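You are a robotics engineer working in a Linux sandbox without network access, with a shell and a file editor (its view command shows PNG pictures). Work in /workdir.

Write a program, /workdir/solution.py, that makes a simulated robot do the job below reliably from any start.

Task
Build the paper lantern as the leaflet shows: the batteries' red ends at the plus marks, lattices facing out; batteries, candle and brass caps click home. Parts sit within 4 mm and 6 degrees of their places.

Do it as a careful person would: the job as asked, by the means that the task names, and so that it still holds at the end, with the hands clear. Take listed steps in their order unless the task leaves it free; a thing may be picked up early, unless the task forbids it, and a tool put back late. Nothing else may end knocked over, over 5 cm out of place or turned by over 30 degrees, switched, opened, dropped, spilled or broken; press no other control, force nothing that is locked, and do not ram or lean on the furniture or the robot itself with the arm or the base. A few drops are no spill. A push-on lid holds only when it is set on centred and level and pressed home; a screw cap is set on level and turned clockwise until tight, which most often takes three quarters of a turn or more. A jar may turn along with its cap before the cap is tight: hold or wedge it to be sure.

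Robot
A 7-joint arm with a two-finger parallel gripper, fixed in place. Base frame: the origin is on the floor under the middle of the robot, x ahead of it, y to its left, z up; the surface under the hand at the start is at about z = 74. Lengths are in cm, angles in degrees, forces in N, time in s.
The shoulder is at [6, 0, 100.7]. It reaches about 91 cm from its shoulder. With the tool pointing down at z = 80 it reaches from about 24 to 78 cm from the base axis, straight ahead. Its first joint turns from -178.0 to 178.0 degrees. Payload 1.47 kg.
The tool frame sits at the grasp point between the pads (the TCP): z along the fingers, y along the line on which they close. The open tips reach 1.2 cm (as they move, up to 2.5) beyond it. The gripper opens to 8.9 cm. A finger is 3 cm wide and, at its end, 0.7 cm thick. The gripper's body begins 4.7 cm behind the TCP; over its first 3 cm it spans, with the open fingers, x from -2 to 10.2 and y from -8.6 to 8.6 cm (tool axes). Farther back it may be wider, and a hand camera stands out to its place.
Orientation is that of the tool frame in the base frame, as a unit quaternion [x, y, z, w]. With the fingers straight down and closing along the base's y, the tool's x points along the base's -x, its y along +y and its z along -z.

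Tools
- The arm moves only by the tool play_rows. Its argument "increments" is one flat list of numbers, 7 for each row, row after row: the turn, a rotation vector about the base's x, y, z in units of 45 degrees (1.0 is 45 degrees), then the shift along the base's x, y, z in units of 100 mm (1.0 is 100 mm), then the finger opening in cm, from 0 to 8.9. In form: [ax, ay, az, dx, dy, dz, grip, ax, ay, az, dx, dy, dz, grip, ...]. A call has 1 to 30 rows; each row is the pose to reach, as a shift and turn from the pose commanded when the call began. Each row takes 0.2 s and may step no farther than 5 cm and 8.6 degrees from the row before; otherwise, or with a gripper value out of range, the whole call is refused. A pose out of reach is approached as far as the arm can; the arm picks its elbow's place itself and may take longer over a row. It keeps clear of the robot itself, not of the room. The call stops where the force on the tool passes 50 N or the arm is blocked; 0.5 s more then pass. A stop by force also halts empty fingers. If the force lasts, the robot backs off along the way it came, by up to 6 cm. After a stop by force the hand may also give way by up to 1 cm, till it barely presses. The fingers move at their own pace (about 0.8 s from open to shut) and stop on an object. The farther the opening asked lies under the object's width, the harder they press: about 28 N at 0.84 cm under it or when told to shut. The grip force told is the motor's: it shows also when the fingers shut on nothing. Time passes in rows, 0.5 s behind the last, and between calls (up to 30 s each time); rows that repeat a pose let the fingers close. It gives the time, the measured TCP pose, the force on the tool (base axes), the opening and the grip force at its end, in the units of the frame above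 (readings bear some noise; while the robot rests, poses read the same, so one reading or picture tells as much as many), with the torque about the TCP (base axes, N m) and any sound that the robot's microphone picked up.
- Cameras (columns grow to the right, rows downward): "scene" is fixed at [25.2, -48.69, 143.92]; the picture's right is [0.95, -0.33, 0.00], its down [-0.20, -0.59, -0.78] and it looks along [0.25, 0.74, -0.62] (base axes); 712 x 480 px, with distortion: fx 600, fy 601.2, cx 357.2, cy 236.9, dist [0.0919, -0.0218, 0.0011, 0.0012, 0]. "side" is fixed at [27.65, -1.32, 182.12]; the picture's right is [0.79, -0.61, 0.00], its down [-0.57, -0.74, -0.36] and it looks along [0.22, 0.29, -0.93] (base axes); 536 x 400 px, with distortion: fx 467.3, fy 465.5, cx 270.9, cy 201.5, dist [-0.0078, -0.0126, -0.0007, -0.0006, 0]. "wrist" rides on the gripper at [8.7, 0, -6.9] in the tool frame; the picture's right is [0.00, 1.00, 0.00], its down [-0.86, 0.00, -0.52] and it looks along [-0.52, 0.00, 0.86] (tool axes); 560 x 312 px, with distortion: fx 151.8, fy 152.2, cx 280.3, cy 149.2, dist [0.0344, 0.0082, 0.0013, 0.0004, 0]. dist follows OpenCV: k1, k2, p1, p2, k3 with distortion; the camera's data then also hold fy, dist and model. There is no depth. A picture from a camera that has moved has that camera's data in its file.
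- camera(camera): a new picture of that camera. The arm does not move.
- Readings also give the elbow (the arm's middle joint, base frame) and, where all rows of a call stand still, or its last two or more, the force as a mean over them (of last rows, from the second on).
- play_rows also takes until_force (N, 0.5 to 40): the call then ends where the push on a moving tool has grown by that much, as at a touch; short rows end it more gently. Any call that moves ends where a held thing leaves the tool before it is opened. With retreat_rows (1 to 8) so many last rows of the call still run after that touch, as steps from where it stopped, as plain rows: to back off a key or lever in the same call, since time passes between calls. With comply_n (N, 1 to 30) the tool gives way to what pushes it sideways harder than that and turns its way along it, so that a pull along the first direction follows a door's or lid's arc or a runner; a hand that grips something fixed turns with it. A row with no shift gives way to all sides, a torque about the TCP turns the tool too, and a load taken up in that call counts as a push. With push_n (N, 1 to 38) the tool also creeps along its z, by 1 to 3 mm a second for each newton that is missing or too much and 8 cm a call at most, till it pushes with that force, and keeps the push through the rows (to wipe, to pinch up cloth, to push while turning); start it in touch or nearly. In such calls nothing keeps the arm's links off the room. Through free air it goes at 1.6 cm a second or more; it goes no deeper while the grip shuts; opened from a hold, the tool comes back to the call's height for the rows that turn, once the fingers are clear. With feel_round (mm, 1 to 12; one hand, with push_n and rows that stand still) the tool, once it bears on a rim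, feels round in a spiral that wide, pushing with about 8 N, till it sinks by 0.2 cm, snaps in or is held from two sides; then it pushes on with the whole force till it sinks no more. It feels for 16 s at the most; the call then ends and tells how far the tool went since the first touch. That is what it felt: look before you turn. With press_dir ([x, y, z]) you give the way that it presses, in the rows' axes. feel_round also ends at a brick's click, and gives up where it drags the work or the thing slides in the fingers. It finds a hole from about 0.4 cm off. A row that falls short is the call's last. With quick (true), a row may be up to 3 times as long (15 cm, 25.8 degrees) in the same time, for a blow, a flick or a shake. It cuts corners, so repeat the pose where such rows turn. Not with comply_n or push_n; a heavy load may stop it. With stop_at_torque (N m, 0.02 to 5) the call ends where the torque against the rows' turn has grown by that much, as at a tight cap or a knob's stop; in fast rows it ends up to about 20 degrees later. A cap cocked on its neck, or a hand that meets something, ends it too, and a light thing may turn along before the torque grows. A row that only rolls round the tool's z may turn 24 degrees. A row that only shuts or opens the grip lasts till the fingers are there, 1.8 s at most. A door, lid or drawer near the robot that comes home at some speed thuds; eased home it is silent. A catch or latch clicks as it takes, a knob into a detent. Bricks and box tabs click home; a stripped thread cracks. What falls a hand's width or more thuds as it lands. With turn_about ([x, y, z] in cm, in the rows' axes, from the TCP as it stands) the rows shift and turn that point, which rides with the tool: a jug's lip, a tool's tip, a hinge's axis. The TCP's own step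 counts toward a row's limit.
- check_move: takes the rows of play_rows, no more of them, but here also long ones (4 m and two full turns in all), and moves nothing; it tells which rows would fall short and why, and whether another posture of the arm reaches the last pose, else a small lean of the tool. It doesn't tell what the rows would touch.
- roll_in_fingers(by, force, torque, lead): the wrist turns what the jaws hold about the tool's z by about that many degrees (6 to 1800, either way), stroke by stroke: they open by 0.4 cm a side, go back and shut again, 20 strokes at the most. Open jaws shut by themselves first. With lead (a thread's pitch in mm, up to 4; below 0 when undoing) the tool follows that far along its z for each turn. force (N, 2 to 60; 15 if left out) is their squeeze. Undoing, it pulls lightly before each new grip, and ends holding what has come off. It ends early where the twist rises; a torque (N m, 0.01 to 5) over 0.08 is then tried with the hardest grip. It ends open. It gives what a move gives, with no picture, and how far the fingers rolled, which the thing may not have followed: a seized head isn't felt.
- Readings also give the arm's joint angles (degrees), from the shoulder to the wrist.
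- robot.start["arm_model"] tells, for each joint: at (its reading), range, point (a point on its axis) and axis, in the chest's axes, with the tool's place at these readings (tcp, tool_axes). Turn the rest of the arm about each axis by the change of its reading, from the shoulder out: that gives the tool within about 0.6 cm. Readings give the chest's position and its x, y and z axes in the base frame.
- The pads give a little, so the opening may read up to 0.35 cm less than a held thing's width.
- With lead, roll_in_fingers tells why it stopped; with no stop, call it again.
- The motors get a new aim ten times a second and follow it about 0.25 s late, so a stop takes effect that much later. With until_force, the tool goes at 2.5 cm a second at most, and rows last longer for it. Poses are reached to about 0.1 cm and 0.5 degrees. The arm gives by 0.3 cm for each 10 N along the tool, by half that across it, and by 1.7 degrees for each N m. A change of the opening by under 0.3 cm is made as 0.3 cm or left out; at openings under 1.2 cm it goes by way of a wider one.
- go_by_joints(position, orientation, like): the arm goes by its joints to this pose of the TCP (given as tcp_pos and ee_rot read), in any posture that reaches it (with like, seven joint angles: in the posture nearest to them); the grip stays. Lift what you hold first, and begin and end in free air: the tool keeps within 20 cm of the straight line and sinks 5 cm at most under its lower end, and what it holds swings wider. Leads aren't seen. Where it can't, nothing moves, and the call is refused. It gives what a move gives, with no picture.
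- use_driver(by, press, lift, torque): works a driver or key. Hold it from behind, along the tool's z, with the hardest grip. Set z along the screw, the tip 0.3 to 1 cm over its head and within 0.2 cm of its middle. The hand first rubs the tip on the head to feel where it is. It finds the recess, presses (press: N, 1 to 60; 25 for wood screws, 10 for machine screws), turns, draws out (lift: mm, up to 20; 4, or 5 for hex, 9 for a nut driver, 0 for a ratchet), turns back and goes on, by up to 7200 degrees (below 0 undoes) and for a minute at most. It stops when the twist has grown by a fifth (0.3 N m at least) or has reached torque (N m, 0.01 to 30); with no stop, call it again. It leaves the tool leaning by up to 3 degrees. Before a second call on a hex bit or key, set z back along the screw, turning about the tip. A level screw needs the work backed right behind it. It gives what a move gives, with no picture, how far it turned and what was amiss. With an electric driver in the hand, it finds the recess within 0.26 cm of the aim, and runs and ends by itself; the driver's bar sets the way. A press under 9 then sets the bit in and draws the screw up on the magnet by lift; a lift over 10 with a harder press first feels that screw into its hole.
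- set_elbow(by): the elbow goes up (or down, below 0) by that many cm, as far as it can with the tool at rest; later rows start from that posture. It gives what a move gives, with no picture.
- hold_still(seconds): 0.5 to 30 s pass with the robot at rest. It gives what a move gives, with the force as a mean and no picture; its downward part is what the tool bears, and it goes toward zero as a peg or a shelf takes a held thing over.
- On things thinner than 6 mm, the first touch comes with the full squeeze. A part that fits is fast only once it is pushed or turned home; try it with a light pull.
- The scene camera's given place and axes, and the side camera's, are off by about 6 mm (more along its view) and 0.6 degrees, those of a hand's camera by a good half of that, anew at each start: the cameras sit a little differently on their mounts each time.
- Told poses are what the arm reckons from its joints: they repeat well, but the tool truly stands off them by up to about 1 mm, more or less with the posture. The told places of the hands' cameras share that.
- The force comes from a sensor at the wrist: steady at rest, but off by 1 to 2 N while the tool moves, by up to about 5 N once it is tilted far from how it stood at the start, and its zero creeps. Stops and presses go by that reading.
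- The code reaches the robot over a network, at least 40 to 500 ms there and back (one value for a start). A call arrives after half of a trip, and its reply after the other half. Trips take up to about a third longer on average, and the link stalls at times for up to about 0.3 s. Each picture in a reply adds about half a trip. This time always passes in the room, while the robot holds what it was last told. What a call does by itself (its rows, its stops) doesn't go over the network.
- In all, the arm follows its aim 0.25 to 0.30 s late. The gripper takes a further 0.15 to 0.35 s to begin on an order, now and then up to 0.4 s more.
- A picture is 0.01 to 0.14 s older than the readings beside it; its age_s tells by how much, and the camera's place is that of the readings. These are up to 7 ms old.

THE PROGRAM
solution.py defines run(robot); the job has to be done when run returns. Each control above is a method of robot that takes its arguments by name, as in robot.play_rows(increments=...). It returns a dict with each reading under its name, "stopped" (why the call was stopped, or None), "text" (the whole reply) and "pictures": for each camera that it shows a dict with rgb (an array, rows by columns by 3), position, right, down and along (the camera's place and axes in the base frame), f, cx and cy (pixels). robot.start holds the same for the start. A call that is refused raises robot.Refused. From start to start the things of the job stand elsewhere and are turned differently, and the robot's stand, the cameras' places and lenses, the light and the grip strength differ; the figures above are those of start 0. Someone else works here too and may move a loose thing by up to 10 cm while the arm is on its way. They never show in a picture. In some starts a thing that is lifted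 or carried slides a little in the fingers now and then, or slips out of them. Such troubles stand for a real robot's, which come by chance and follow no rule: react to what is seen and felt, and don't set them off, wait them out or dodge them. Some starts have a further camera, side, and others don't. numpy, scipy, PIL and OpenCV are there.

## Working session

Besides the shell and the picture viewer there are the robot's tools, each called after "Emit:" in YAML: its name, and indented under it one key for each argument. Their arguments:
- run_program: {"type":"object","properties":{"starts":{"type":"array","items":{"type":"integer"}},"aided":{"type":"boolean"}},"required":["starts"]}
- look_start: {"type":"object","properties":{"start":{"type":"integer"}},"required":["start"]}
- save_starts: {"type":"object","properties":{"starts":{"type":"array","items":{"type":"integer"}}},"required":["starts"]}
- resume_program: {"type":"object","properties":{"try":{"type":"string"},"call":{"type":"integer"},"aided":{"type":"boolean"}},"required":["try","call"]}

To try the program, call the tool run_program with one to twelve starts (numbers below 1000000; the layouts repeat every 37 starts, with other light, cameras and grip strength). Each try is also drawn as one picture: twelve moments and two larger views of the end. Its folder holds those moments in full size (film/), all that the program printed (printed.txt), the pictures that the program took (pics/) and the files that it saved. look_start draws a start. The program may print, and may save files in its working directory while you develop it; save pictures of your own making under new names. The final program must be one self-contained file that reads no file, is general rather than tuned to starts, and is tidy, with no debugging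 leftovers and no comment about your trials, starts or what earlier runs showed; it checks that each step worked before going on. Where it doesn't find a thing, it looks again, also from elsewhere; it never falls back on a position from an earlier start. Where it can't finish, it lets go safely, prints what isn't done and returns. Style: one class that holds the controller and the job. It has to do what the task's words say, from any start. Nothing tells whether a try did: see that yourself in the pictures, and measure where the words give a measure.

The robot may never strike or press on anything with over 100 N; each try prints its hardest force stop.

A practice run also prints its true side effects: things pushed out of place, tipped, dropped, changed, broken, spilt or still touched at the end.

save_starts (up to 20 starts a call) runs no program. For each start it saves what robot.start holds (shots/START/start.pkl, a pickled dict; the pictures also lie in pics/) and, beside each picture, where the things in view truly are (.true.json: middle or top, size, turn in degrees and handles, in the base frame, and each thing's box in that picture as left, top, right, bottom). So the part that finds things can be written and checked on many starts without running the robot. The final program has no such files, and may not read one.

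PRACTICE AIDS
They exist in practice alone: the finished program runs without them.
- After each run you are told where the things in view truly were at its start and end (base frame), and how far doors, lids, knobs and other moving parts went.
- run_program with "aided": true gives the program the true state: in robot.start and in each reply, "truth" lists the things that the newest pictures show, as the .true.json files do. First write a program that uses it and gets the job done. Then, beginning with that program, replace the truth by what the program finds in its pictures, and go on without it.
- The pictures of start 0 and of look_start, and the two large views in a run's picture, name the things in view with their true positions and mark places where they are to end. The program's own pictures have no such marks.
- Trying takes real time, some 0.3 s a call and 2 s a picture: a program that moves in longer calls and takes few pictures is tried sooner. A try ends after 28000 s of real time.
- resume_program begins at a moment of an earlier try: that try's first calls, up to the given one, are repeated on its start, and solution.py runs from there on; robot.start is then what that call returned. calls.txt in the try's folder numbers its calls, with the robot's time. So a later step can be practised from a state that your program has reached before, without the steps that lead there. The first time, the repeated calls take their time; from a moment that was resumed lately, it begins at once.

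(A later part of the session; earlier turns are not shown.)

```bash
cd /workdir && cat src/a_geom* src/b_model*
```

```text
"""Builds the paper lantern.

Lengths are in cm, angles in degrees and forces in N. A pose is a 4 x 4 matrix.
Every part has a model made of convex solids. The models are fitted to the edges
in the pictures, and they keep the hand clear of everything that has been seen.
"""
import itertools
import re
from types import SimpleNamespace

import cv2
import numpy as np
from scipy.spatial import ConvexHull, cKDTree
from scipy.spatial.transform import Rotation

X, Y, Z = np.eye(3)
inverse = np.linalg.inv


# ---------------------------------------------------------------- poses

def unit(v):
    v = np.asarray(v, float)
    return v / np.maximum(np.linalg.norm(v, axis=-1, keepdims=True), 1e-12)


def pose(rotation=None, place=(0, 0, 0)):
    T = np.eye(4)
    if rotation is not None:
        T[:3, :3] = rotation
    T[:3, 3] = place
    return T


def shift(x=0.0, y=0.0, z=0.0):
    return pose(None, (x, y, z))


def turn(axis, angle):
    return pose(Rotation.from_rotvec(unit(axis) * np.radians(angle)).as_matrix())


def moved(T, by):
    return shift(*by) @ T


def nudge(v):
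    """The pose given by a shift and a rotation vector in degrees."""
    return pose(Rotation.from_rotvec(np.radians(v[3:])).as_matrix(), v[:3])


def apply(T, points):
    return np.asarray(points, float) @ T[:3, :3].T + T[:3, 3]


def rotation_between(A, B):
    """The rotation vector, in degrees and base axes, that leads from A to B."""
    return np.degrees(Rotation.from_matrix(B[:3, :3] @ A[:3, :3].T).as_rotvec())


def apart(A, B):
    """The distance and the angle between two poses."""
    return np.linalg.norm(A[:3, 3] - B[:3, 3]), np.linalg.norm(rotation_between(A, B))


def blend(A, B, share):
    T = nudge(np.r_[0, 0, 0, share * rotation_between(A, B)]) @ A
    T[:3, 3] = A[:3, 3] + share * (B[:3, 3] - A[:3, 3])
    return T


def bearing(v):
    return np.degrees(np.arctan2(v[1], v[0]))


def angle_between(a, b):
    return np.degrees(np.arccos(np.clip(unit(a) @ unit(b), -1, 1)))


def wrap(angle):
    return (angle + 180) % 360 - 180


def flat(x, y, z, yaw):
    return shift(x, y, z) @ turn(Z, yaw)


def hand_pose(place, heading, pitch=0.0):
    """Fingers down with the camera towards the heading; pitch swings the fingers that way."""
    return flat(*place, heading) @ turn(X, 180) @ turn(Y, pitch)


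# ---------------------------------------------------------------- shapes

def along_edge(a, b, spacing):
    count = max(1, round(np.linalg.norm(b - a) / spacing))
    return a + (np.arange(count)[:, None] + 0.5) / count * (b - a)


def solid(corners):
    """A convex solid: its planes, its edges with the normals on either side, and points on them."""
    corners = np.unique(np.round(np.asarray(corners, float), 6), axis=0)
    hull = ConvexHull(corners)
    edges = []
    for face, others in enumerate(hull.neighbors):
        for k, other in enumerate(others):
            n1, n2 = hull.equations[face, :3], hull.equations[other, :3]
            if other > face and n1 @ n2 < 0.99999:
                edges.append((*corners[np.delete(hull.simplices[face], k)], n1, n2))
    _, distinct = np.unique(np.round(hull.equations, 3) + 0.0, axis=0, return_index=True)
    middle = (corners.min(0) + corners.max(0)) / 2
    corners = corners[hull.vertices]
    return SimpleNamespace(corners=corners, planes=hull.equations[distinct], edges=edges, middle=middle,
                           radius=np.linalg.norm(corners - middle, axis=1).max(),
                           skin=np.vstack([corners] + [along_edge(a, b, 0.5) for a, b, _, _ in edges]))


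def block(xs, ys, zs):
    """A box; a single number stands for that much to either side."""
    spans = [(-s, s) if np.isscalar(s) else s for s in (xs, ys, zs)]
    return solid(list(itertools.product(*spans)))


def ring(radius, z, count=24):
    a = np.arange(count) * 2 * np.pi / count
    return np.c_[radius * np.cos(a), radius * np.sin(a), np.full(count, z)]


def lathe(profile, count=24):
    """A round solid about z, from pairs of radius and height."""
    return solid(np.vstack([ring(r, z, count) for r, z in profile]))


def placed(T, body):
    return SimpleNamespace(planes=body.planes @ inverse(T), middle=apply(T, body.middle), radius=body.radius)


def loop(points, normal):
    """A closed line drawn on a face."""
    points = np.asarray(points, float)
    return [(a, b, normal, normal) for a, b in zip(points, np.roll(points, -1, 0))]


def band(radius, z):
    """A line drawn round a cylinder."""
    points = ring(radius, z)
    return [(a, b, normal, normal) for a, b in zip(points, np.roll(points, -1, 0)) for normal in [unit((a + b) * (1, 1, 0))]]


def square(x, y, z, half):
    return [(x - half, y - half, z), (x + half, y - half, z), (x + half, y + half, z), (x - half, y + half, z)]


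def depth_in(body, points):
    """How far points lie inside a solid; below zero outside."""
    return -(points @ body.planes[:, :3].T + body.planes[:, 3]).max(-1)


def shape(name, solids, marks=(), plain=(), spacing=0.3, middle=None, **traits):
    """A model, with points spread along the edges that its solids leave in the open.

    marks are further edges; plain solids take up room but have no edges worth looking for.
    """
    rows = []
    for owner, edges in [(body, body.edges) for body in solids] + [(None, marks)]:
        for a, b, n1, n2 in edges:
            points = along_edge(a, b, spacing)
            free = np.ones(len(points), bool)
            for body in solids:
                if owner is not None and body is not owner:
                    for n, m in ((n1, n2), (n2, n1)):
                        free &= depth_in(body, points + 0.01 * (n - unit(m - (m @ n) * n))) < 0
            sharp = owner is None or n1 @ n2 < 0.7
            rows += [np.r_[p, (b - a) / len(points), n1, n2, sharp] for p in points[free]]
    rows = np.array(rows)
    solids = [*solids, *plain]
    corners = np.vstack([body.corners for body in solids])
    middle = (corners.min(0) + corners.max(0)) / 2 if middle is None else np.array(middle, float)
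    return SimpleNamespace(name=name, solids=solids, corners=corners, middle=middle,
                           radius=np.linalg.norm(corners - middle, axis=1).max(),
                           points=rows[:, :3], steps=rows[:, 3:6], n1=rows[:, 6:9], n2=rows[:, 9:12],
                           sharp=rows[:, 12] > 0, **traits)


def joined(base, parts):
    """A model with the edges and solids of further ones, given as (model, pose), added to it."""
    whole, parts = SimpleNamespace(**vars(base)), [(base, np.eye(4)), *parts]
    whole.solids = [placed(T, body) for model, T in parts for body in model.solids]
    whole.points = np.vstack([apply(T, model.points) for model, T in parts])
    whole.sharp = np.concatenate([model.sharp for model, _ in parts])
    for name in ("steps", "n1", "n2"):
        setattr(whole, name, np.vstack([getattr(model, name) @ T[:3, :3].T for model, T in parts]))
    whole.radius = np.linalg.norm(whole.points - base.middle, axis=1).max()
    return whole


def blocked(solids, eye, points, grow=0.0):
    """Which points the solids hide from the eye; all in the solids' frame."""
    rays = points - eye
    lengths = np.linalg.norm(rays, axis=1)
    rays = rays / lengths[:, None]
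    hidden = np.zeros(len(points), bool)
    for body in solids:
        to = body.middle - eye
        near = np.flatnonzero((to @ to - (rays @ to) ** 2 < (body.radius + 2 * abs(grow)) ** 2) & ~hidden)
        if len(near):
            rate = rays[near] @ body.planes[:, :3].T
            rate[np.abs(rate) < 1e-9] = 1e-9
            t = (grow - body.planes[:, :3] @ eye - body.planes[:, 3]) / rate
            enter = np.where(rate < 0, t, 0).max(1)
            leave = np.minimum(np.where(rate > 0, t, np.inf).min(1), lengths[near])
            hidden[near] = enter < leave
    return hidden


# ---------------------------------------------------------------- the hand

CAMERA_PLACE = np.array([8.7, 0, -6.9])
SIGHT = unit([-0.38, 0, 0.92])
WIDEST = 8.9
HAND_BODY = [
    solid([(sx * x, sy * y, z) for x, y, z in ((2.0, 4.8, -4.6), (2.3, 5.2, -5.5), (3.7, 5.0, -13))
           for sx in (-1, 1) for sy in (-1, 1)]),
    lathe([(5.0, -13), (5.0, -30)], 10),
    block((-5.5, -3), 2.2, (-13, -8.4))]
HAND_CAMERA = [
    solid([(x, y, z) for x, z in ((7.3, -7.6), (10.1, -5.9), (11.6, -8.5), (8.8, -10.2)) for y in (-1.6, 1.6)]),
    solid([(x, y, z) for x, z in ((8, -8.4), (9, -10), (3, -13.8), (3, -12)) for y in (-0.7, 0.7)])]
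FINGER_CACHE = {}


def tip_reach(opening):
    """How far the finger tips stand beyond the TCP."""
    return np.sqrt(5.5 ** 2 - ((opening - 1.8) / 2) ** 2) - 3


def hand_solids(opening):
    """Fingers, links and body in the tool frame."""
    opening = round(opening * 20) / 20
    if opening not in FINGER_CACHE:
        y, z = opening / 2, tip_reach(opening)
        elbow_y, elbow_z = np.interp(opening, (0, 3.2, 6, 8.9), (5.1, 6.6, 7.7, 8.6)), z - 7.5
        outlines = [(1.5, [(y, z), (y + 0.7, z), (y + 0.7, z - 5), (y, z - 5)]),
                    (1.0, [(y + 0.7, z - 1.5), (y + 1.3, z - 1.5), (y + 1.3, z - 5), (y + 0.7, z - 5)]),
                    (1.6, [(y + 0.1, z - 5), (y + 1.6, z - 4.3), (elbow_y, elbow_z + 0.6),
                           (elbow_y, elbow_z - 0.8), (3, -9.5)])]
        FINGER_CACHE[opening] = [solid([(x, side * y, z) for y, z in outline for x in (-half, half)])
                                 for half, outline in outlines for side in (-1, 1)] + HAND_BODY
    return FINGER_CACHE[opening]


# ---------------------------------------------------------------- the parts
#
# Traits of a model:
#   colours: (material, points) that tell it from other things and from itself turned round
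#   plan:    (material, x span, y span, weight), how it looks from above at the height plan_z
#   lies:    the ways in which it rests on the ground under that plan
#   twins:   the turns about its z that leave it the same

ROUND = 24
TABLE = 74.0
MAT_TOP = TABLE + 0.8
CORNERS = [(6, 6), (-6, 6), (-6, -6), (6, -6)]


def spots(xs, ys, zs):
    return np.array(list(itertools.product(xs, ys, zs)), float)


def framed(material, x, y, rim):
    """The plan of a rectangle of some material with none of it round about."""
    return [(material, (-x, x), (-y, y), 1)] + [
        (material, *spans, -0.25) for side in (-1, 1)
        for spans in ((sorted((side * (x + rim), side * (x + 2 * rim))), (-y, y)),
                      ((-x, x), sorted((side * (y + rim), side * (y + 2 * rim)))))]


def turned(lies, step):
    return [turn(Z, yaw) @ T for T in lies for yaw in range(0, 360, step)]


def mat_shape(name, holders, colours):
    """The origin lies in the top face; the holders are towards +y."""
    return shape(name, [block(14.4, 16.4, (-0.8, 0))], plain=holders, spacing=1.0, colours=colours,
                 plan=framed("pale", 14, 16, 1.2), plan_z=0.8, lies=turned([shift(z=0.8)], 90), twins=1)


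def post_mat_shape():
    holders = [block((x - 1.3, x + 1.3), (4.9, 7.5), (0, 2)) for x in POST_ROW]
    cradles = [block((7.4, 12.6), (y - 0.4, y + 0.4), (0, 0.4)) for y in (-8.5, -13.5)]
    clips = [block((x - 0.3, x + 0.3), (y + side - 0.15, y + side + 0.15), (0, 1.15))
             for x in (8.1, 11.9) for y in (-8.5, -13.5) for side in (-0.88, 0.88)]
    return mat_shape("mat of the posts", holders + cradles + clips, [("timber", spots(POST_ROW, [6.2], [4, 7, 10]))])


def panel_mat_shape():
    racks = [block((x - 6.2, x + 6.2), (y - 0.9, y + 0.9), (0, 1.4)) for x in (-7.2, 7.2) for y in (0.5, 7.5)]
    return mat_shape("mat of the panels", racks, [("pink", spots([4.5, 7.2, 9.9], [0.5, 7.5], [4, 8]))])


def leaflet_shape():
    """The origin lies in the lower edge; the board leans back towards +y."""
    board = solid([(x, y + back, z) for x in (-20.5, 20.5) for y, z in ((0, 0), (14.5, 25.1)) for back in (0, 0.3)])
    plan = [("grey", (-20, 20), (0.3, 6), 1), ("table", (-20, 20), (0.3, 6), -0.5), ("grey", (-20, 20), (-3, -0.5), -0.6),
            ("grey", (-24, -21.5), (-1, 0.5), -0.2), ("grey", (21.5, 24), (-1, 0.5), -0.2)]
    return shape("leaflet", [board], spacing=1.5, colours=[("grey", spots(range(-18, 19, 6), [0.4], [0.7]))],
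                 plan=plan, plan_z=0, lies=[np.eye(4)], twins=1,
                 room=[solid([(x, y, z) for x in (-23, 23) for y, z in ((-2, 0), (13, 27), (19, 27), (19, 0))])])


def plinth_shape():
    """The origin lies in the top face; the plus marks are towards +x."""
    solids = [block(8, 8, (-2.8, 0)), lathe([(2.0, 0), (2.0, 0.7)])]
    marks = [edge for x, y in CORNERS for edge in loop(square(x, y, 0, 0.625), Z)] + loop(ring(1.6, 0.7), Z)
    for y in (-3.4, 3.4):
        solids.append(block(2.6, (y - 0.4, y + 0.4), (0, 0.4)))
        solids += [block(sorted((side * 2.62, side * 2.9)), (y - 0.5, y + 0.5), (0, 1.15)) for side in (-1, 1)]
        solids += [block((x - 0.28, x + 0.28), sorted((y + side * 0.75, y + side * 1.01)), (0, 1.15))
                   for x in (-1.9, 1.9) for side in (-1, 1)]
    colours = [("wood", spots([-5, 5], [-1, 1], [0])), ("wood", spots([-2, 2], [-6, 6], [0])),
               ("pink", spots([3.3, 3.7], [-3.4, 3.4], [0.1]))]
    return shape("plinth", solids, marks, colours=colours, plan=framed("wood", 7.5, 7.5, 1.5), plan_z=2.8,
                 lies=turned([shift(z=2.8)], 90), twins=1)


def post_shape():
    """The origin lies in the shoulder; the grooves face +x and +y."""
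    body, rim, floor = (0, 12), 0.375, 0.5
    tenon = solid(square(0, 0, 0, 0.58) + square(0, 0, -1.7, 0.58) + square(0, 0, -1.85, 0.43))
    solids = [block((-1, floor), (-1, floor), body), block((floor, 1), (-1, -rim), body),
              block((-1, -rim), (floor, 1), body), block((rim, 1), (rim, 1), body),
              lathe([(0.35, 12), (0.35, 13.9), (0.2, 14.4)], 12), tenon]
    lies = [shift(z=1 + abs(tilt) / 8) @ turn(Y, 90 + tilt) @ shift(z=-5.1) @ turn(Z, roll)
            for tilt in (0, -13, 13, -28, 28) for roll in (0, 90, 45)]
    return shape("post", solids, middle=(0, 0, 5.1), plan=framed("wood", 6.5, 0.8, 0.7), plan_z=1.5, lies=turned(lies, 180),
                 colours=[("timber", spots([0], [0], [2, 4, 6, 8, 10])), ("brass", spots([0], [0], [13.2, 13.8]))],
                 twins=1)


def panel_shape(name, paper):
    """The origin lies in the lower edge; the lattice faces -y."""
    window = [(-4.45, 1), (4.45, 1), (4.45, 10.8), (-4.45, 10.8)]
    marks = [edge for side in (-1, 1) for edge in loop([(x, side * 0.3, z) for x, z in window], side * Y)]
    lies = [shift(z=0.3) @ turn(X, side) @ shift(z=-5.9) for side in (-90, 90)]
    plan = [(paper, (-4, 4), (-4.5, 4.5), 0.5), ("wood", (-5.4, 5.4), (5, 5.8), 0.25),
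            ("wood", (-5.4, 5.4), (-5.8, -5), 0.25)]
    return shape(name, [block(5.45, 0.3, (0, 11.8))], marks, plan=plan, plan_z=0.6, lies=turned(lies, 180),
                 colours=[("timber", spots([-4, -2, 0, 2, 4], [0], [11.4]))],
                 twins=1)


def rail_shape():
    """The origin is the middle; the notches face +z."""
    solids = [block(8.4, 1, (-0.6, 0)), block(4.95, 1, (0, 0.6)),
              block((-8.4, -7.05), 1, (0, 0.6)), block((7.05, 8.4), 1, (0, 0.6))]
    marks = [edge for x in (-6, 6) for z, normal in ((0, Z), (-0.6, -Z)) for edge in loop(square(x, 0, z, 0.43), normal)]
    lies = [shift(z=0.6 + 0.4 * abs(np.sin(np.radians(roll)))) @ turn(X, roll) for roll in range(0, 360, 30)]
    return shape("rail", solids, marks, colours=[("wood", spots([-7.7, -4, -2, 0, 2, 4, 7.7], [0], [0]))],
                 plan=framed("wood", 8, 0.7, 0.8), plan_z=1.2, lies=lies, twins=2)


def roof_shape():
    """The origin lies in the plug's lower face."""
    def outline(z):
        return [(a * p, b * q, z) for p, q in ((5.6, 4.0), (4.0, 5.6)) for a in (-1, 1) for b in (-1, 1)]
    solids = [solid(square(0, 0, 0, 4.7) + square(0, 0, 0.2, 4.9) + square(0, 0, 0.6, 4.9)),
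              solid(outline(0.6) + outline(0.9) + square(0, 0, 2.2, 0.9)),
              lathe([(0.88, 2.2), (0.88, 4.2), (0.5, 4.6)], 16)]
    return shape("roof", solids, plan=framed("dark", 5, 5, 1), plan_z=1,
                 lies=[np.eye(4)] + turned([shift(z=0.1) @ turn(X, 7)], 90),
                 colours=[("dark", spots([-3.5, 3.5], [-3.5, 3.5], [1.2])), ("brass", spots([0], [0], [3.2]))],
                 twins=4)


def battery_shape():
    """The origin is the middle; the red end is towards +z."""
    plan = [("red", (1.1, 2.2), (-0.4, 0.4), 0.6), ("dark", (-2.2, 0.5), (-0.4, 0.4), 0.4)]
    return shape("battery", [lathe([(0.68, -2.48), (0.68, 2.38)])], band(0.68, 0.95), spacing=0.2, middle=(0, 0, 0), plan=plan, plan_z=0.7,
                 colours=[("red", spots([0], [0], [1.5, 1.9])), ("dark", spots([0], [0], [-1.8, -0.8, 0]))],
                 lies=[shift(z=0.7 + abs(tilt) / 30) @ turn(Y, 90 + tilt) for tilt in (0, -14, 14)], twins=ROUND)


def candle_shape():
    """The origin lies in the base."""
    solids = [lathe([(1.5, 0), (1.5, 4.25)]), lathe([(0.3, 4.25), (0.44, 4.9), (0.3, 5.7), (0.1, 6.2)], 10)]
    return shape("candle", solids, middle=(0, 0, 2.1), plan=[("cream", (-1.6, 1.6), (-1.2, 1.2), 1)], plan_z=2,
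                 colours=[("cream", spots([-0.7, 0.7], [-0.7, 0.7], [1, 2.5])), ("flame", spots([0], [0], [5.1, 5.5]))],
                 lies=[np.eye(4)] + turned([shift(-2.1, 0, 1.5) @ turn(Y, 90)], 45), twins=ROUND)


def cap_shape():
    """The origin lies in the open end."""
    return shape("cap", [lathe([(0.82, 0), (0.82, 1.2), (0.65, 1.55), (0.3, 1.8)], 20)], spacing=0.15,
                 plan=framed("brass", 0.5, 0.5, 1.2), plan_z=0.85,
                 colours=[("brass", spots([-0.3, 0.3], [-0.3, 0.3], [0.5, 1.1]))],
                 lies=[np.eye(4)] + turned([shift(-0.85, 0, 0.82) @ turn(Y, 90)], 45), twins=ROUND)


POST_ROW = (-9.5, -3, 3.5, 10)
POST_MAT, PANEL_MAT, LEAFLET = post_mat_shape(), panel_mat_shape(), leaflet_shape()
PLINTH, POST, RAIL, ROOF = plinth_shape(), post_shape(), rail_shape(), roof_shape()
CREAM_PANEL, RED_PANEL = PANELS = panel_shape("cream panel", "cream"), panel_shape("red panel", "red")
BATTERY, CANDLE, CAP = battery_shape(), candle_shape(), cap_shape()
RACKED = {
    "mat of the posts": [(POST, shift(x, 6.2, 2)) for x in POST_ROW],
    "mat of the panels": [(model, shift(x, y)) for model, x in ((CREAM_PANEL, -7.2), (RED_PANEL, 7.2))
                          for y in (0.5, 7.5)]}
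STOCK = [(POST_MAT, 1), (PANEL_MAT, 1), (LEAFLET, 1), (PLINTH, 1), (ROOF, 1), (RAIL, 4), (CANDLE, 1), (BATTERY, 2),
         (CAP, 4), (POST, 4), (CREAM_PANEL, 2), (RED_PANEL, 2)]


def leaflet_steps():
    """The seats, step by step as the leaflet shows them."""
    def sides(yaws, T):
        return [turn(Z, yaw) @ shift(y=-6) @ T for yaw in yaws]
    steps = [("batteries", BATTERY, [shift(0, y, 1.1) @ turn(Y, 90) for y in (-3.4, 3.4)], 0.75),
             ("candle", CANDLE, [np.eye(4)], 0.7),
             ("posts", POST, sides((0, 90, 180, 270), shift(x=-6)), 1.85),
             ("cream panels", CREAM_PANEL, sides((0, 180), np.eye(4)), 12),
             ("red panels", RED_PANEL, sides((90, 270), np.eye(4)), 12),
             ("lower rails", RAIL, sides((0, 180), shift(z=12.6)), 2.4),
             ("upper rails", RAIL, sides((90, 270), shift(z=12.6) @ turn(X, 180)), 1.8),
             ("brass caps", CAP, [shift(x, y, 13.2) for x, y in CORNERS], 1.2),
             ("roof", ROOF, [shift(z=12.6)], 0.6)]
    return [(name, [SimpleNamespace(key=(name, k), model=model, pose=T, entry=entry, part=None, tries=0)
                    for k, T in enumerate(poses)]) for name, model, poses, entry in steps]


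def way(axes, width, anchor, depth, contacts, least, cost=0.0):
    """A way to take a part: the fingers close along one of the axes (any across z if there are none).

    The anchor is best held that deep behind the tips; at least so many contacts must lie on the pads.
    A way with a cost only serves to move the part to where it can be taken better.
    """
    return SimpleNamespace(axes=axes, width=width, anchor=np.array(anchor, float), depth=depth,
                           contacts=contacts, least=least, cost=cost)


def on_axis(low, high):
    return spots([0], [0], np.arange(low, high + 0.01, 0.1))


TOP_FRAME = way([Y], 0.6, (0, 0, 11.3), 2.5, spots(np.arange(-5, 5.1, 0.25), [0], [11, 11.5]), 14)
POST_SIDE = np.vstack([on_axis(0.2, 11.8) + (across, across, 0) for across in (-0.6, 0, 0.6)])
WAYS = {
    "battery": [way(None, 1.4, (0, 0, 0), 0.4, on_axis(-2.3, 2.3), 9),
                way([Z], 5, (0, 0, 0), 0.45, spots([-0.1, 0.1], [-0.1, 0.1], [0]), 4, 1.0)]
    + [way(None, 1.4, (0, 0, z), 0.4, on_axis(-2.3, 2.3), 7, 1.5) for z in (-1.5, 1.5)],
    "candle": [way(None, 3, (0, 0, 2.6), 1.0, on_axis(0.2, 4.1), 14)],
    "post": [way([X, Y], 2, (0, 0, 9.4), 1.4, on_axis(7, 11.8), 18)]
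    + [way([X, Y], 2, (0, 0, z), 1.0, POST_SIDE, 30, 0.6) for z in (2, 5, 7.5, 9.5)]
    + [way(turn(Z, roll)[:3, :2].T, 2.25, (0, 0, z), 0.9, POST_SIDE, 30, 1.5) for z in (2, 6, 10) for roll in (-20, 20)],
    "cream panel": [TOP_FRAME], "red panel": [TOP_FRAME],
    "rail": [way([Y], 2, (0, 0, 0), 0.35, spots(np.arange(-4.5, 4.6, 0.25), [0], [-0.4, 0, 0.4]), 9)]
    + [way([turn(X, roll)[:3, 1]], 2.25, (0, 0, 0), 0.5, spots(np.arange(-4.5, 4.6, 0.25), [0], [0]), 9, 1.0)
       for roll in (-22, -11, 11, 22)],
    "cap": [way(None, 1.64, (0, 0, 0.7), 0.5, on_axis(0.1, 1.2), 7),
            way([Z], 1.8, (0, 0, 0.9), 0.55, spots([-0.15, 0.15], [-0.15, 0.15], [0.9]), 4, 1.5)],
    "roof": [way(None, 1.76, (0, 0, 3.4), 0.9, on_axis(2.4, 4.2), 11)]}
LIFT = {"post": 2.8}
RIGHTS_ITSELF = {"cap": 24, "candle": 10, "rail": 12, "battery": 16}
SIDES = {"battery": [True], "candle": [False, True], "cap": [False, True], "post": [False, True], "rail": [False], "roof": [False],
         "cream panel": [False], "red panel": [False]}
PRESSING = {"battery": (0.7, 0), "candle": (4.25, 1.8), "cap": (1.8, 0)}
WORKING = {"batteries": (1, 1), "candle": (0, 0), "brass caps": (0, 0)}
```

```bash
cd /workdir && cat src/c_fit.py src/d_find.py
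```

```text
# ---------------------------------------------------------------- pictures

def ramp(value, none, full):
    return np.clip((value - none) / (full - none), 0, 1)


def materials(rgb):
    """How much each pixel looks like each material, whatever the light and the camera's cast."""
    log = np.log(cv2.GaussianBlur(rgb, (0, 0), 0.7) + 8)
    red, yellow, light = log[..., 0] - log[..., 1], log[..., 1] - log[..., 2], log.mean(2)
    upper = np.s_[:len(rgb) * 55 // 100:2, ::2]
    bright, tint = light[upper] > np.percentile(light[upper], 90) - 0.6, (red + yellow)[upper]
    grey, board = bright & (tint < 0.62), bright & (tint > 0.8)
    white = [np.clip(np.median(c[upper][grey]), usual - 0.05, usual + 0.05) if grey.sum() > 300 else usual
             for c, usual in ((red, 0.18), (yellow, 0.23))]
    red, yellow = red - white[0], yellow - white[1]
    light = light - np.median(light[upper][board if board.sum() > 300 else bright])
    tint, woody = red + yellow, red - 0.75 * yellow - 0.06 * light
    return dict(
        grey=ramp(tint, 0.38, 0.22) * ramp(light, -1.2, -0.8), pale=ramp(tint, 0.38, 0.22) * ramp(light, -0.4, -0.2),
        table=ramp(tint, 0.3, 0.4) * ramp(woody, 0.1, 0.06) * ramp(light, -0.6, -0.4),
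        wood=ramp(woody, 0.05, 0.1) * ramp(woody, 0.5, 0.4) * ramp(red, 0.1, 0.2),
        timber=ramp(red, 0.1, 0.25) * ramp(light, 0.1, -0.2),
        red=ramp(red - yellow, 0.3, 0.5), pink=ramp(red - yellow, 0.22, 0.45),
        dark=ramp(tint, 0.15, 0) * ramp(light, 0, -0.2),
        brass=ramp(yellow - red, 0.2, 0.4), flame=ramp(yellow - red, 0.08, 0.2) * ramp(yellow, 0.15, 0.3),
        cream=ramp(yellow, 0.02, 0.06) * ramp(yellow, 0.26, 0.18) * ramp(red, 0.15, 0.09) * ramp(light, 0, 0.3))


def make_view(picture, tool, opening):
    """A picture of the hand's camera, with all that is needed to measure in it."""
    axes = np.c_[picture["right"], picture["down"], picture["along"]]
    rgb = np.asarray(picture["rgb"])[..., :3].astype(np.float32)
    return SimpleNamespace(
        smooth=cv2.GaussianBlur(rgb, (0, 0), 0.5), tool=tool, opening=opening,
        materials={name: np.uint8(255 * share) for name, share in materials(rgb).items()},
        told=pose(Rotation.from_matrix(axes).as_matrix(), picture["position"]), fix=np.eye(4),
        focal=np.array([picture["f"], picture.get("fy", picture["f"])], float),
        centre=np.array([picture["cx"], picture["cy"]], float),
        dist=np.array(picture.get("dist", np.zeros(5)), float), size=np.array(rgb.shape[1::-1]))


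def camera_of(view):
    return view.told @ view.fix


def to_pixels(view, local):
    """Pixels of points given in the camera's frame; points out of sight go far outside."""
    depth = np.maximum(local[..., 2], 1e-3)
    x, y = local[..., 0] / depth, local[..., 1] / depth
    k1, k2, p1, p2, k3 = view.dist
    r2 = x * x + y * y
    limit = 1.5 * ((view.size / 2 / view.focal) ** 2).sum()
    near = np.minimum(r2, limit)
    gain = 1 + near * (k1 + near * (k2 + near * k3))
    inside = r2 < limit
    u = x * gain + inside * (2 * p1 * x * y + p2 * (r2 + 2 * x * x))
    v = y * gain + inside * (p1 * (r2 + 2 * y * y) + 2 * p2 * x * y)
    return np.clip(np.stack([u, v], -1) * view.focal + view.centre, -3000, 3000)


def project(view, points):
    return to_pixels(view, apply(inverse(camera_of(view)), points))


def in_frame(view, pixels, margin=2):
    return ((pixels > margin) & (pixels < view.size - 1 - margin)).all(-1)


def sample(image, pixels):
    grid = np.ascontiguousarray(pixels, np.float32)
    table = grid.reshape(-1, grid.shape[-2], 2)
    values = cv2.remap(image, table, None, cv2.INTER_LINEAR, borderMode=cv2.BORDER_REPLICATE)
    return values.reshape(grid.shape[:-1] + image.shape[2:])


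def hidden_from(eye, points, screens):
    """Which points lie behind any of the screens, given as (solids, pose)."""
    hidden = np.zeros(len(points), bool)
    ends = points + 0.25 * unit(eye - points)
    for solids, T in screens:
        back = inverse(T)
        hidden |= blocked(solids, apply(back, eye), apply(back, ends), 0.06)
    return hidden


def screens_for(view, model, T, others):
    """The hand and those of the other things that may stand between the camera and a model."""
    eye = camera_of(view)[:3, 3]
    to = apply(T, model.middle) - eye
    screens = [(hand_solids(view.opening), view.tool)]
    for other in others:
        at = apply(other.pose, other.model.middle) - eye
        share = np.clip(at @ to / (to @ to), 0, 1)
        if np.linalg.norm(at - share * to) < other.model.radius + model.radius:
            screens.append((other.model.solids, other.pose))
    return screens


def visible_edges(view, model, T, others=()):
    """The numbers of the model's edge points that the view should show."""
    camera = camera_of(view)[:3, 3]
    eye = apply(inverse(T), camera)
    look = unit(eye - model.points)
    f1, f2 = (look * model.n1).sum(1), (look * model.n2).sum(1)
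    shown = np.flatnonzero((f1 * f2 < 0) | (model.sharp & (f1 > 0.08) & (f2 > 0.08)))
    shown = shown[in_frame(view, project(view, apply(T, model.points[shown])), 4)]
    if len(shown):
        shown = shown[~blocked(model.solids, eye, model.points[shown] + 0.05 * look[shown], -0.01)]
        shown = shown[~hidden_from(camera, apply(T, model.points[shown]), screens_for(view, model, T, others))]
    return shown


CONTRAST = np.array([[0.3, 0.5, 0.2], [0.9, -0.9, 0], [0.3, 0.4, -0.7]], np.float32).T


def edge_search(view, pixels, along, reach):
    """Offsets across each expected edge to the likeliest real edge, and that edge's strength."""
    across = along[:, ::-1] * (1, -1)
    offsets = np.arange(-np.ceil(reach) - 1, np.ceil(reach) + 1.01, 0.5)
    line = pixels[:, None] + offsets[None, :, None] * across[:, None]
    profile = sum(sample(view.smooth, line + k * along[:, None]) for k in (-1, 0, 1)) / 3
    profile = 6 * profile / np.sqrt(profile.mean(1, keepdims=True) + 15) @ CONTRAST
    slope = np.linalg.norm(profile[:, 2:] - profile[:, :-2], axis=2)
    before, at, after = slope[:, :-2], slope[:, 1:-1], slope[:, 2:]
    offsets = offsets[2:-2]
    merit = ((at >= before) & (at > after)) * at / (at + 4) * np.exp(-0.5 * (offsets / (0.7 * reach)) ** 2)
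    rows, best = np.arange(len(pixels)), merit.argmax(1)
    before, at, after = before[rows, best], at[rows, best], after[rows, best]
    fine = 0.25 * (before - after) / np.minimum(before - 2 * at + after, -1e-6)
    return offsets[best] + np.clip(fine, -0.25, 0.25), np.where(merit[rows, best] > 0, at, 0), across


def edge_terms(view, model, T, shown, pivot, reach):
    """Per edge point: its miss in pixels, its length, its clearness and how part and camera move it."""
    to_camera = inverse(camera_of(view))
    world = apply(T, model.points[shown])
    local = apply(to_camera, world)
    around = to_pixels(view, local[:, None] + 0.01 * np.eye(4, 3))
    pixels, lens = around[:, 3], (around[:, :3] - around[:, 3:]) / 0.01
    step = np.einsum("nji,nj->ni", lens, model.steps[shown] @ (to_camera @ T)[:3, :3].T)
    miss, strength, across = edge_search(view, pixels, unit(step), reach)
    pull = np.einsum("ni,nji->nj", across, lens)
    own = pull @ (to_camera @ pivot)[:3, :3]
    slopes = np.c_[own, np.radians(np.cross(apply(inverse(pivot), world), own)),
                   -pull, -np.radians(np.cross(local, pull))]
    return miss, np.minimum(np.linalg.norm(step, axis=1), 5), strength ** 2 / (strength ** 2 + 9), slopes


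def fit(model, T, views, spread, others=(), reaches=(6, 4, 3, 2, 1.5, 1.5), pivot=None, camera_spread=None):
    """Moves a model until its edges lie on those in the views.

    spread says how far the pose may be off along and about the axes of the pivot.
    With camera_spread, the correction of the views' common camera is found too.
    """
    free = 6 if camera_spread is None else 12
    prior = np.diag(1 / np.r_[spread, camera_spread if free == 12 else []] ** 2)
    pivot = T if pivot is None else pivot
    on_pivot, total, chosen = inverse(pivot) @ T, np.zeros(free), None
    for count, reach in enumerate(reaches):
        if count % 3 == 0:
            chosen = [(view, shown) for view in views for shown in [visible_edges(view, model, T, others)] if len(shown)]
        if not chosen:
            return SimpleNamespace(model=model, pose=T, score=0.0, seen=0.0, error=np.asarray(spread, float))
        miss, length, clear, J = map(np.concatenate, zip(
            *(edge_terms(view, model, T, shown, pivot, reach) for view, shown in chosen)))
        J, change = J[:, :free], np.zeros(free)
        for _ in range(4):
            weight = length * clear / (1 + ((miss - J @ change) / (0.3 * reach)) ** 2) ** 2 / reach ** 2
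            normal = J.T @ (weight[:, None] * J) + prior
            change = np.linalg.solve(normal, J.T @ (weight * miss) - prior @ total)
        total += change
        pivot = pivot @ nudge(change[:6])
        T = pivot @ on_pivot
        if free == 12:
            fix = views[0].fix @ nudge(change[6:])
            for view in views:
                view.fix = fix
    agree = clear * np.exp(-0.5 * ((miss - J @ change) / 0.6) ** 2)
    return SimpleNamespace(model=model, pose=T, score=(length * agree).sum() / length.sum(), seen=length.sum(),
                           error=np.sqrt(np.diag(np.linalg.inv(normal)))[:6])


def colour_match(model, T, views, others=()):
    """How well the views show the model's colours at this pose, from 0 to 1."""
    points = apply(T, np.vstack([group for _, group in model.colours]))
    owner = np.repeat(np.arange(len(model.colours)), [len(group) for _, group in model.colours])
    total, weight = np.full(len(model.colours), 0.004), np.full(len(model.colours), 0.01)
    for view in views:
        eye, pixels = camera_of(view)[:3, 3], project(view, points)
        shown = in_frame(view, pixels) & ~hidden_from(eye, points, screens_for(view, model, T, others))
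        trust = shown * (20 / np.linalg.norm(points - eye, axis=1)) ** 2
        for k, (material, _) in enumerate(model.colours):
            total[k] += trust[owner == k] @ sample(view.materials[material], pixels[owner == k]) / 255
            weight[k] += trust[owner == k].sum()
    return (total / weight).mean()


# ---------------------------------------------------------------- finding things

MAP_SCALE = 3
ROUGH, LOOSE, RESTING = (0.7, 0.7, 0.4, 10, 10, 15), (0.4, 0.4, 0.3, 5, 5, 6), (0.4, 0.4, 0.02, 0.4, 0.4, 6)
FLAT, IN_RACK = (2, 2, 0.05, 0.2, 0.2, 5), (0.3, 0.3, 0.04, 1.5, 1.5, 2)
NUMBERS = itertools.count()


def thing(model, T, carrier=None):
    """Something on the table; one that sits in a carrier (a mat or the plinth) moves with it."""
    return SimpleNamespace(number=next(NUMBERS), model=model, pose=T, carrier=carrier,
                           lost=False, views=[], failures=0, moves=0)


def middle_of(item):
    return apply(item.pose, item.model.middle)


def is_mat(item):
    return item.model.name in RACKED


def twin_near(model, T, reference):
    """The pose among those that look the same which is nearest to the reference."""
    R = T[:3, :3].T @ reference[:3, :3]
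    roll = np.degrees(np.arctan2(R[1, 0] - R[0, 1], R[0, 0] + R[1, 1]))
    step = 360 / model.twins
    return T @ turn(Z, roll if model.twins == ROUND else step * round(roll / step))


def misfit(model, A, B):
    """How far any corner of a model is from one pose to the other."""
    return np.linalg.norm(apply(twin_near(model, A, B), model.corners) - apply(B, model.corners), axis=1).max()


def is_large(model):
    return model.radius > 11


def on_table(model, T):
    """A large thing's pose, made level and put down on the table."""
    return flat(*T[:2, 3], TABLE - model.corners[:, 2].min(), bearing(T[:3, 0]))


def overlap(a, b):
    """Whether two things take up the same room."""
    cores = [(apply(inverse(q.pose) @ p.pose, np.vstack([group for _, group in p.model.colours])), q)
             for p, q in ((a, b), (b, a))]
    return any(depth_in(body, points).max() > -0.1 for points, q in cores for body in q.model.solids)


def ground_height(points, things):
    """The height of the table, mat or plinth under each point."""
    points = np.atleast_2d(points)
    height = np.full(len(points), TABLE)
    for item in things:
        if is_mat(item) or item.model is PLINTH:
            local = apply(inverse(item.pose), np.c_[points[:, :2], np.full(len(points), item.pose[2, 3] - 0.4)])
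            height = np.where(depth_in(item.model.solids[0], local) > 0, np.maximum(height, item.pose[2, 3]), height)
    return height


def uncovered(view, others):
    """A mask of the pixels that show neither the hand nor a known thing other than a mat."""
    mask = np.ones(view.smooth.shape[:2], np.uint8)
    screens = [(hand_solids(view.opening), view.tool)] + [(o.model.solids, o.pose) for o in others if not is_mat(o)]
    for solids, T in screens:
        to_camera = inverse(camera_of(view)) @ T
        for body in solids:
            local = apply(to_camera, body.skin)
            local = local[local[:, 2] > 0.5]
            if len(local) > 2:
                cv2.fillConvexPoly(mask, cv2.convexHull(np.round(to_pixels(view, local)).astype(np.int32)), 0)
    return cv2.erode(mask, np.ones((3, 3))).astype(np.float32)


def map_points(centre, half, height):
    steps = np.arange(-half, half, 1 / MAP_SCALE)
    x, y = np.meshgrid(centre[0] + steps, centre[1] + steps)
    return np.dstack([x, y, np.broadcast_to(height, x.shape)])


def overhead(views, points, names, others):
    """Maps of some materials at a grid of points, drawn from all views that show them."""
    maps = {name: np.full(points.shape[:2], 0.002, np.float32) for name in names}
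    weight = np.full(points.shape[:2], 0.01, np.float32)
    for view in views:
        local = apply(inverse(camera_of(view)), points).astype(np.float32)
        pixels = to_pixels(view, local)
        trust = in_frame(view, pixels) * sample(uncovered(view, others), pixels) * 900 / (local ** 2).sum(2)
        weight += trust
        for name in names:
            maps[name] += trust * sample(view.materials[name], pixels) / 255
    return {name: maps[name] / weight for name in names}


def table_outline(views, centre, half):
    """The corners of the table top, as far as the views show it."""
    points = map_points(centre, half, TABLE)
    maps = overhead(views, points, ("table", "pale"), [])
    top = cv2.morphologyEx((maps["table"] + maps["pale"] > 0.6).astype(np.uint8), cv2.MORPH_OPEN, np.ones((4, 4)))
    count, labels, stats, _ = cv2.connectedComponentsWithStats(top)
    if count < 2:
        return None
    found = points[labels == 1 + stats[1:, cv2.CC_STAT_AREA].argmax()]
    return cv2.convexHull(found[:, :2].astype(np.float32))


def proposals(model, views, others, table, centre, half, count):
    """The places and turns on the table where the views look most like the model's plan."""
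    points = map_points(centre, half, TABLE)
    ground = ground_height(points.reshape(-1, 3), others).reshape(points.shape[:2])
    points[..., 2] = (TABLE if is_large(model) else ground) + model.plan_z
    names = {material for material, *_ in model.plan}
    maps = overhead(views, points, names, [other for other in others if "wood" in names or other.model is not PLINTH])
    top = np.zeros(points.shape[:2], np.uint8)
    cv2.fillConvexPoly(top, np.round((table - points[0, 0, :2]) * MAP_SCALE).astype(np.int32), 1)
    in_reach = np.linalg.norm(points[..., :2] - SHOULDER[:2], axis=2) < 88
    possible = cv2.dilate(top, np.ones((7, 7))) * (ground == TABLE if is_large(model) else in_reach)
    maps = {name: values * possible for name, values in maps.items()}
    size = max(np.hypot(np.abs(xs).max(), np.abs(ys).max()) for _, xs, ys, _ in model.plan)
    steps = np.arange(-np.ceil(size * MAP_SCALE), np.ceil(size * MAP_SCALE) + 1) / MAP_SCALE
    grid = np.dstack(np.meshgrid(steps, steps, 0))
    best, best_yaw = np.full(top.shape, -1.0), np.zeros(top.shape)
    whole = 360 if model in (BATTERY, LEAFLET) else 180
    for yaw in np.linspace(0, whole, int(whole * min(size, 10) / 50) + 1, endpoint=False):
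        x, y, _ = apply(turn(Z, -yaw), grid).transpose(2, 0, 1)
        kernels = dict.fromkeys(maps, 0)
        for material, xs, ys, weight in model.plan:
            inside = (x >= xs[0]) & (x <= xs[1]) & (y >= ys[0]) & (y <= ys[1])
            kernels[material] = kernels[material] + weight * inside / inside.sum()
        score = sum(cv2.filter2D(maps[name], -1, kernels[name], borderType=cv2.BORDER_CONSTANT) for name in maps)
        best_yaw[score > best] = yaw
        best = np.maximum(best, score)
    found = []
    while len(found) < count and best.max() > 0.3:
        at = np.unravel_index(best.argmax(), best.shape)
        found.append(flat(*points[at][:2], points[at][2] - model.plan_z, best_yaw[at]))
        best[np.linalg.norm(points[..., :2] - points[at][:2], axis=2) < max(1.5, min(size / 2.5, 8))] = -1
    return found


def judged(result, views, others):
    """Adds to a fit how well its colours agree, and its worth as a whole."""
    result.views, result.colour = views, colour_match(result.model, result.pose, views, others)
    result.worth = result.score * (0.25 + 0.75 * result.colour)
    return result


def heights_above(points, others):
    """How far each point lies above the table or whatever else is under it."""
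    under = np.full(len(points), TABLE)
    for body in [placed(other.pose, body) for other in others for body in other.model.solids]:
        if np.linalg.norm((points - body.middle)[:, :2], axis=1).min() < body.radius:
            up = np.where(np.abs(body.planes[:, 2]) < 1e-9, 1e-9, body.planes[:, 2])
            z = -(points[:, :2] @ body.planes[:, :2].T + body.planes[:, 3]) / up
            top, bottom = np.where(up > 0, z, np.inf).min(1), np.where(up < 0, z, -np.inf).max(1)
            under = np.where((top > bottom) & (top < points[:, 2] + 0.35), np.maximum(under, top), under)
    return points[:, 2] - under


def settled(model, T, others):
    """The pose to which a thing sinks and tips if it is let go just there."""
    middle = apply(T, model.middle)
    points = apply(T, np.vstack([model.points, model.corners]))
    tips = spots(np.arange(-8, 8.1, 0.5), np.arange(-8, 8.1, 0.5), [0])
    drops = (heights_above(points, others) + np.radians(tips) @ np.cross(points - middle, Z).T).min(1)
    k = np.argmax(drops - 1e-3 * np.abs(tips).sum(1))
    return shift(*(middle - drops[k] * Z)) @ nudge(np.r_[0, 0, 0, tips[k]]) @ shift(*-middle) @ T


def agreement(model, T, view, others):
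    """How well one view shows a model's edges at this very pose."""
    return fit(model, T, [view], [0.01] * 6, others, (1.5,)).score


def fit_level(model, T, views, spread, others, reaches=(4, 3, 2, 1.5)):
    """A judged fit; the spread is given for the base's axes through the model's middle."""
    return judged(fit(model, T, views, spread, others, reaches, shift(*apply(T, model.middle))), views, others)


def best_of(results):
    return max(results, key=lambda result: result.worth)


def locate(model, T, views, others):
    """Measures a loose thing: the fit is shaken out of false minima, then set on what carries it."""
    best = fit_level(model, T, views, LOOSE, others)
    for _ in range(3):
        sight = unit(apply(best.pose, model.middle) - camera_of(views[-1])[:3, 3])
        rival = best_of(fit_level(model, moved(best.pose, by * axis), views, LOOSE, others)
                        for axis in (*best.pose[:3, :3].T, sight) for by in (-0.9, -0.45, 0.45, 0.9))
        best, gain = best_of([best, rival]), rival.worth - best.worth
        if gain < 0.03:
            break
    resting = best_of(fit_level(model, settled(model, moved(best.pose, -by * sight), others), views, RESTING, others)
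                      for by in (0, 0.6))
    resting = fit_level(model, settled(model, resting.pose, others), views, RESTING, others)
    return resting if resting.worth > 0.88 * best.worth else best


def rolled_right(result, others):
    """The fit of a post with its grooves turned the way that accounts for the most edges."""
    rivals = [fit_level(POST, result.pose @ turn(Z, roll), result.views, RESTING, others) for roll in range(0, 360, 90)]
    return max(rivals, key=lambda rival: (rival.score - 0.4) * rival.seen)


def identify(model, plan, views, others):
    """The best fit among all the ways in which the model may rest under a plan's pose."""
    spread, reaches = (FLAT, (8, 6, 4, 3, 2)) if is_large(model) else (ROUGH, (5, 3, 2))
    tried = sorted((fit_level(model, plan @ lie, views, spread, others, reaches) for lie in model.lies), key=lambda r: -r.worth)
    best = best_of(fit_level(model, result.pose, views, spread, others, (3, 2, 1.5, 1.5)) for result in tried[:3])
    return best if is_large(model) else locate(model, best.pose, views, others)


def convincing(result):
    """Whether a fit shows enough of the model, and that well enough, to be the thing itself."""
    least = 0.2 if is_large(result.model) else 0.3 if result.model in (CAP, CANDLE) else 0.44
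    return result.worth > least and result.colour > 0.35 and result.seen > 18 * min(result.model.radius, 6)


def search(model, views, others, table, centre, half, wanted):
    """Up to so many things of one model that the views show and that are not among the others."""
    found = []
    for plan in proposals(model, views, others, table, centre, half, wanted + 3):
        near = sorted(views, key=lambda view: -len(visible_edges(view, model, plan @ model.lies[0], others))
                      / np.linalg.norm(camera_of(view)[:3, 3] - plan[:3, 3]))[:3]
        found.append(identify(model, plan, near, others))
    chosen = []
    for result in sorted(filter(convincing, found), key=lambda r: -r.worth):
        if not any(overlap(result, other) for other in chosen + list(others) if other.model is model):
            chosen.append(result)
    return chosen[:wanted]


def plan_under(item, others):
    """The pose of the plan that belongs to a resting thing."""
    middle = middle_of(item)
    lengthwise = item.pose[:3, 2 if item.model.twins == ROUND or item.model is POST else 0]
    return flat(*middle[:2], ground_height(middle, others)[0], bearing(lengthwise))
```

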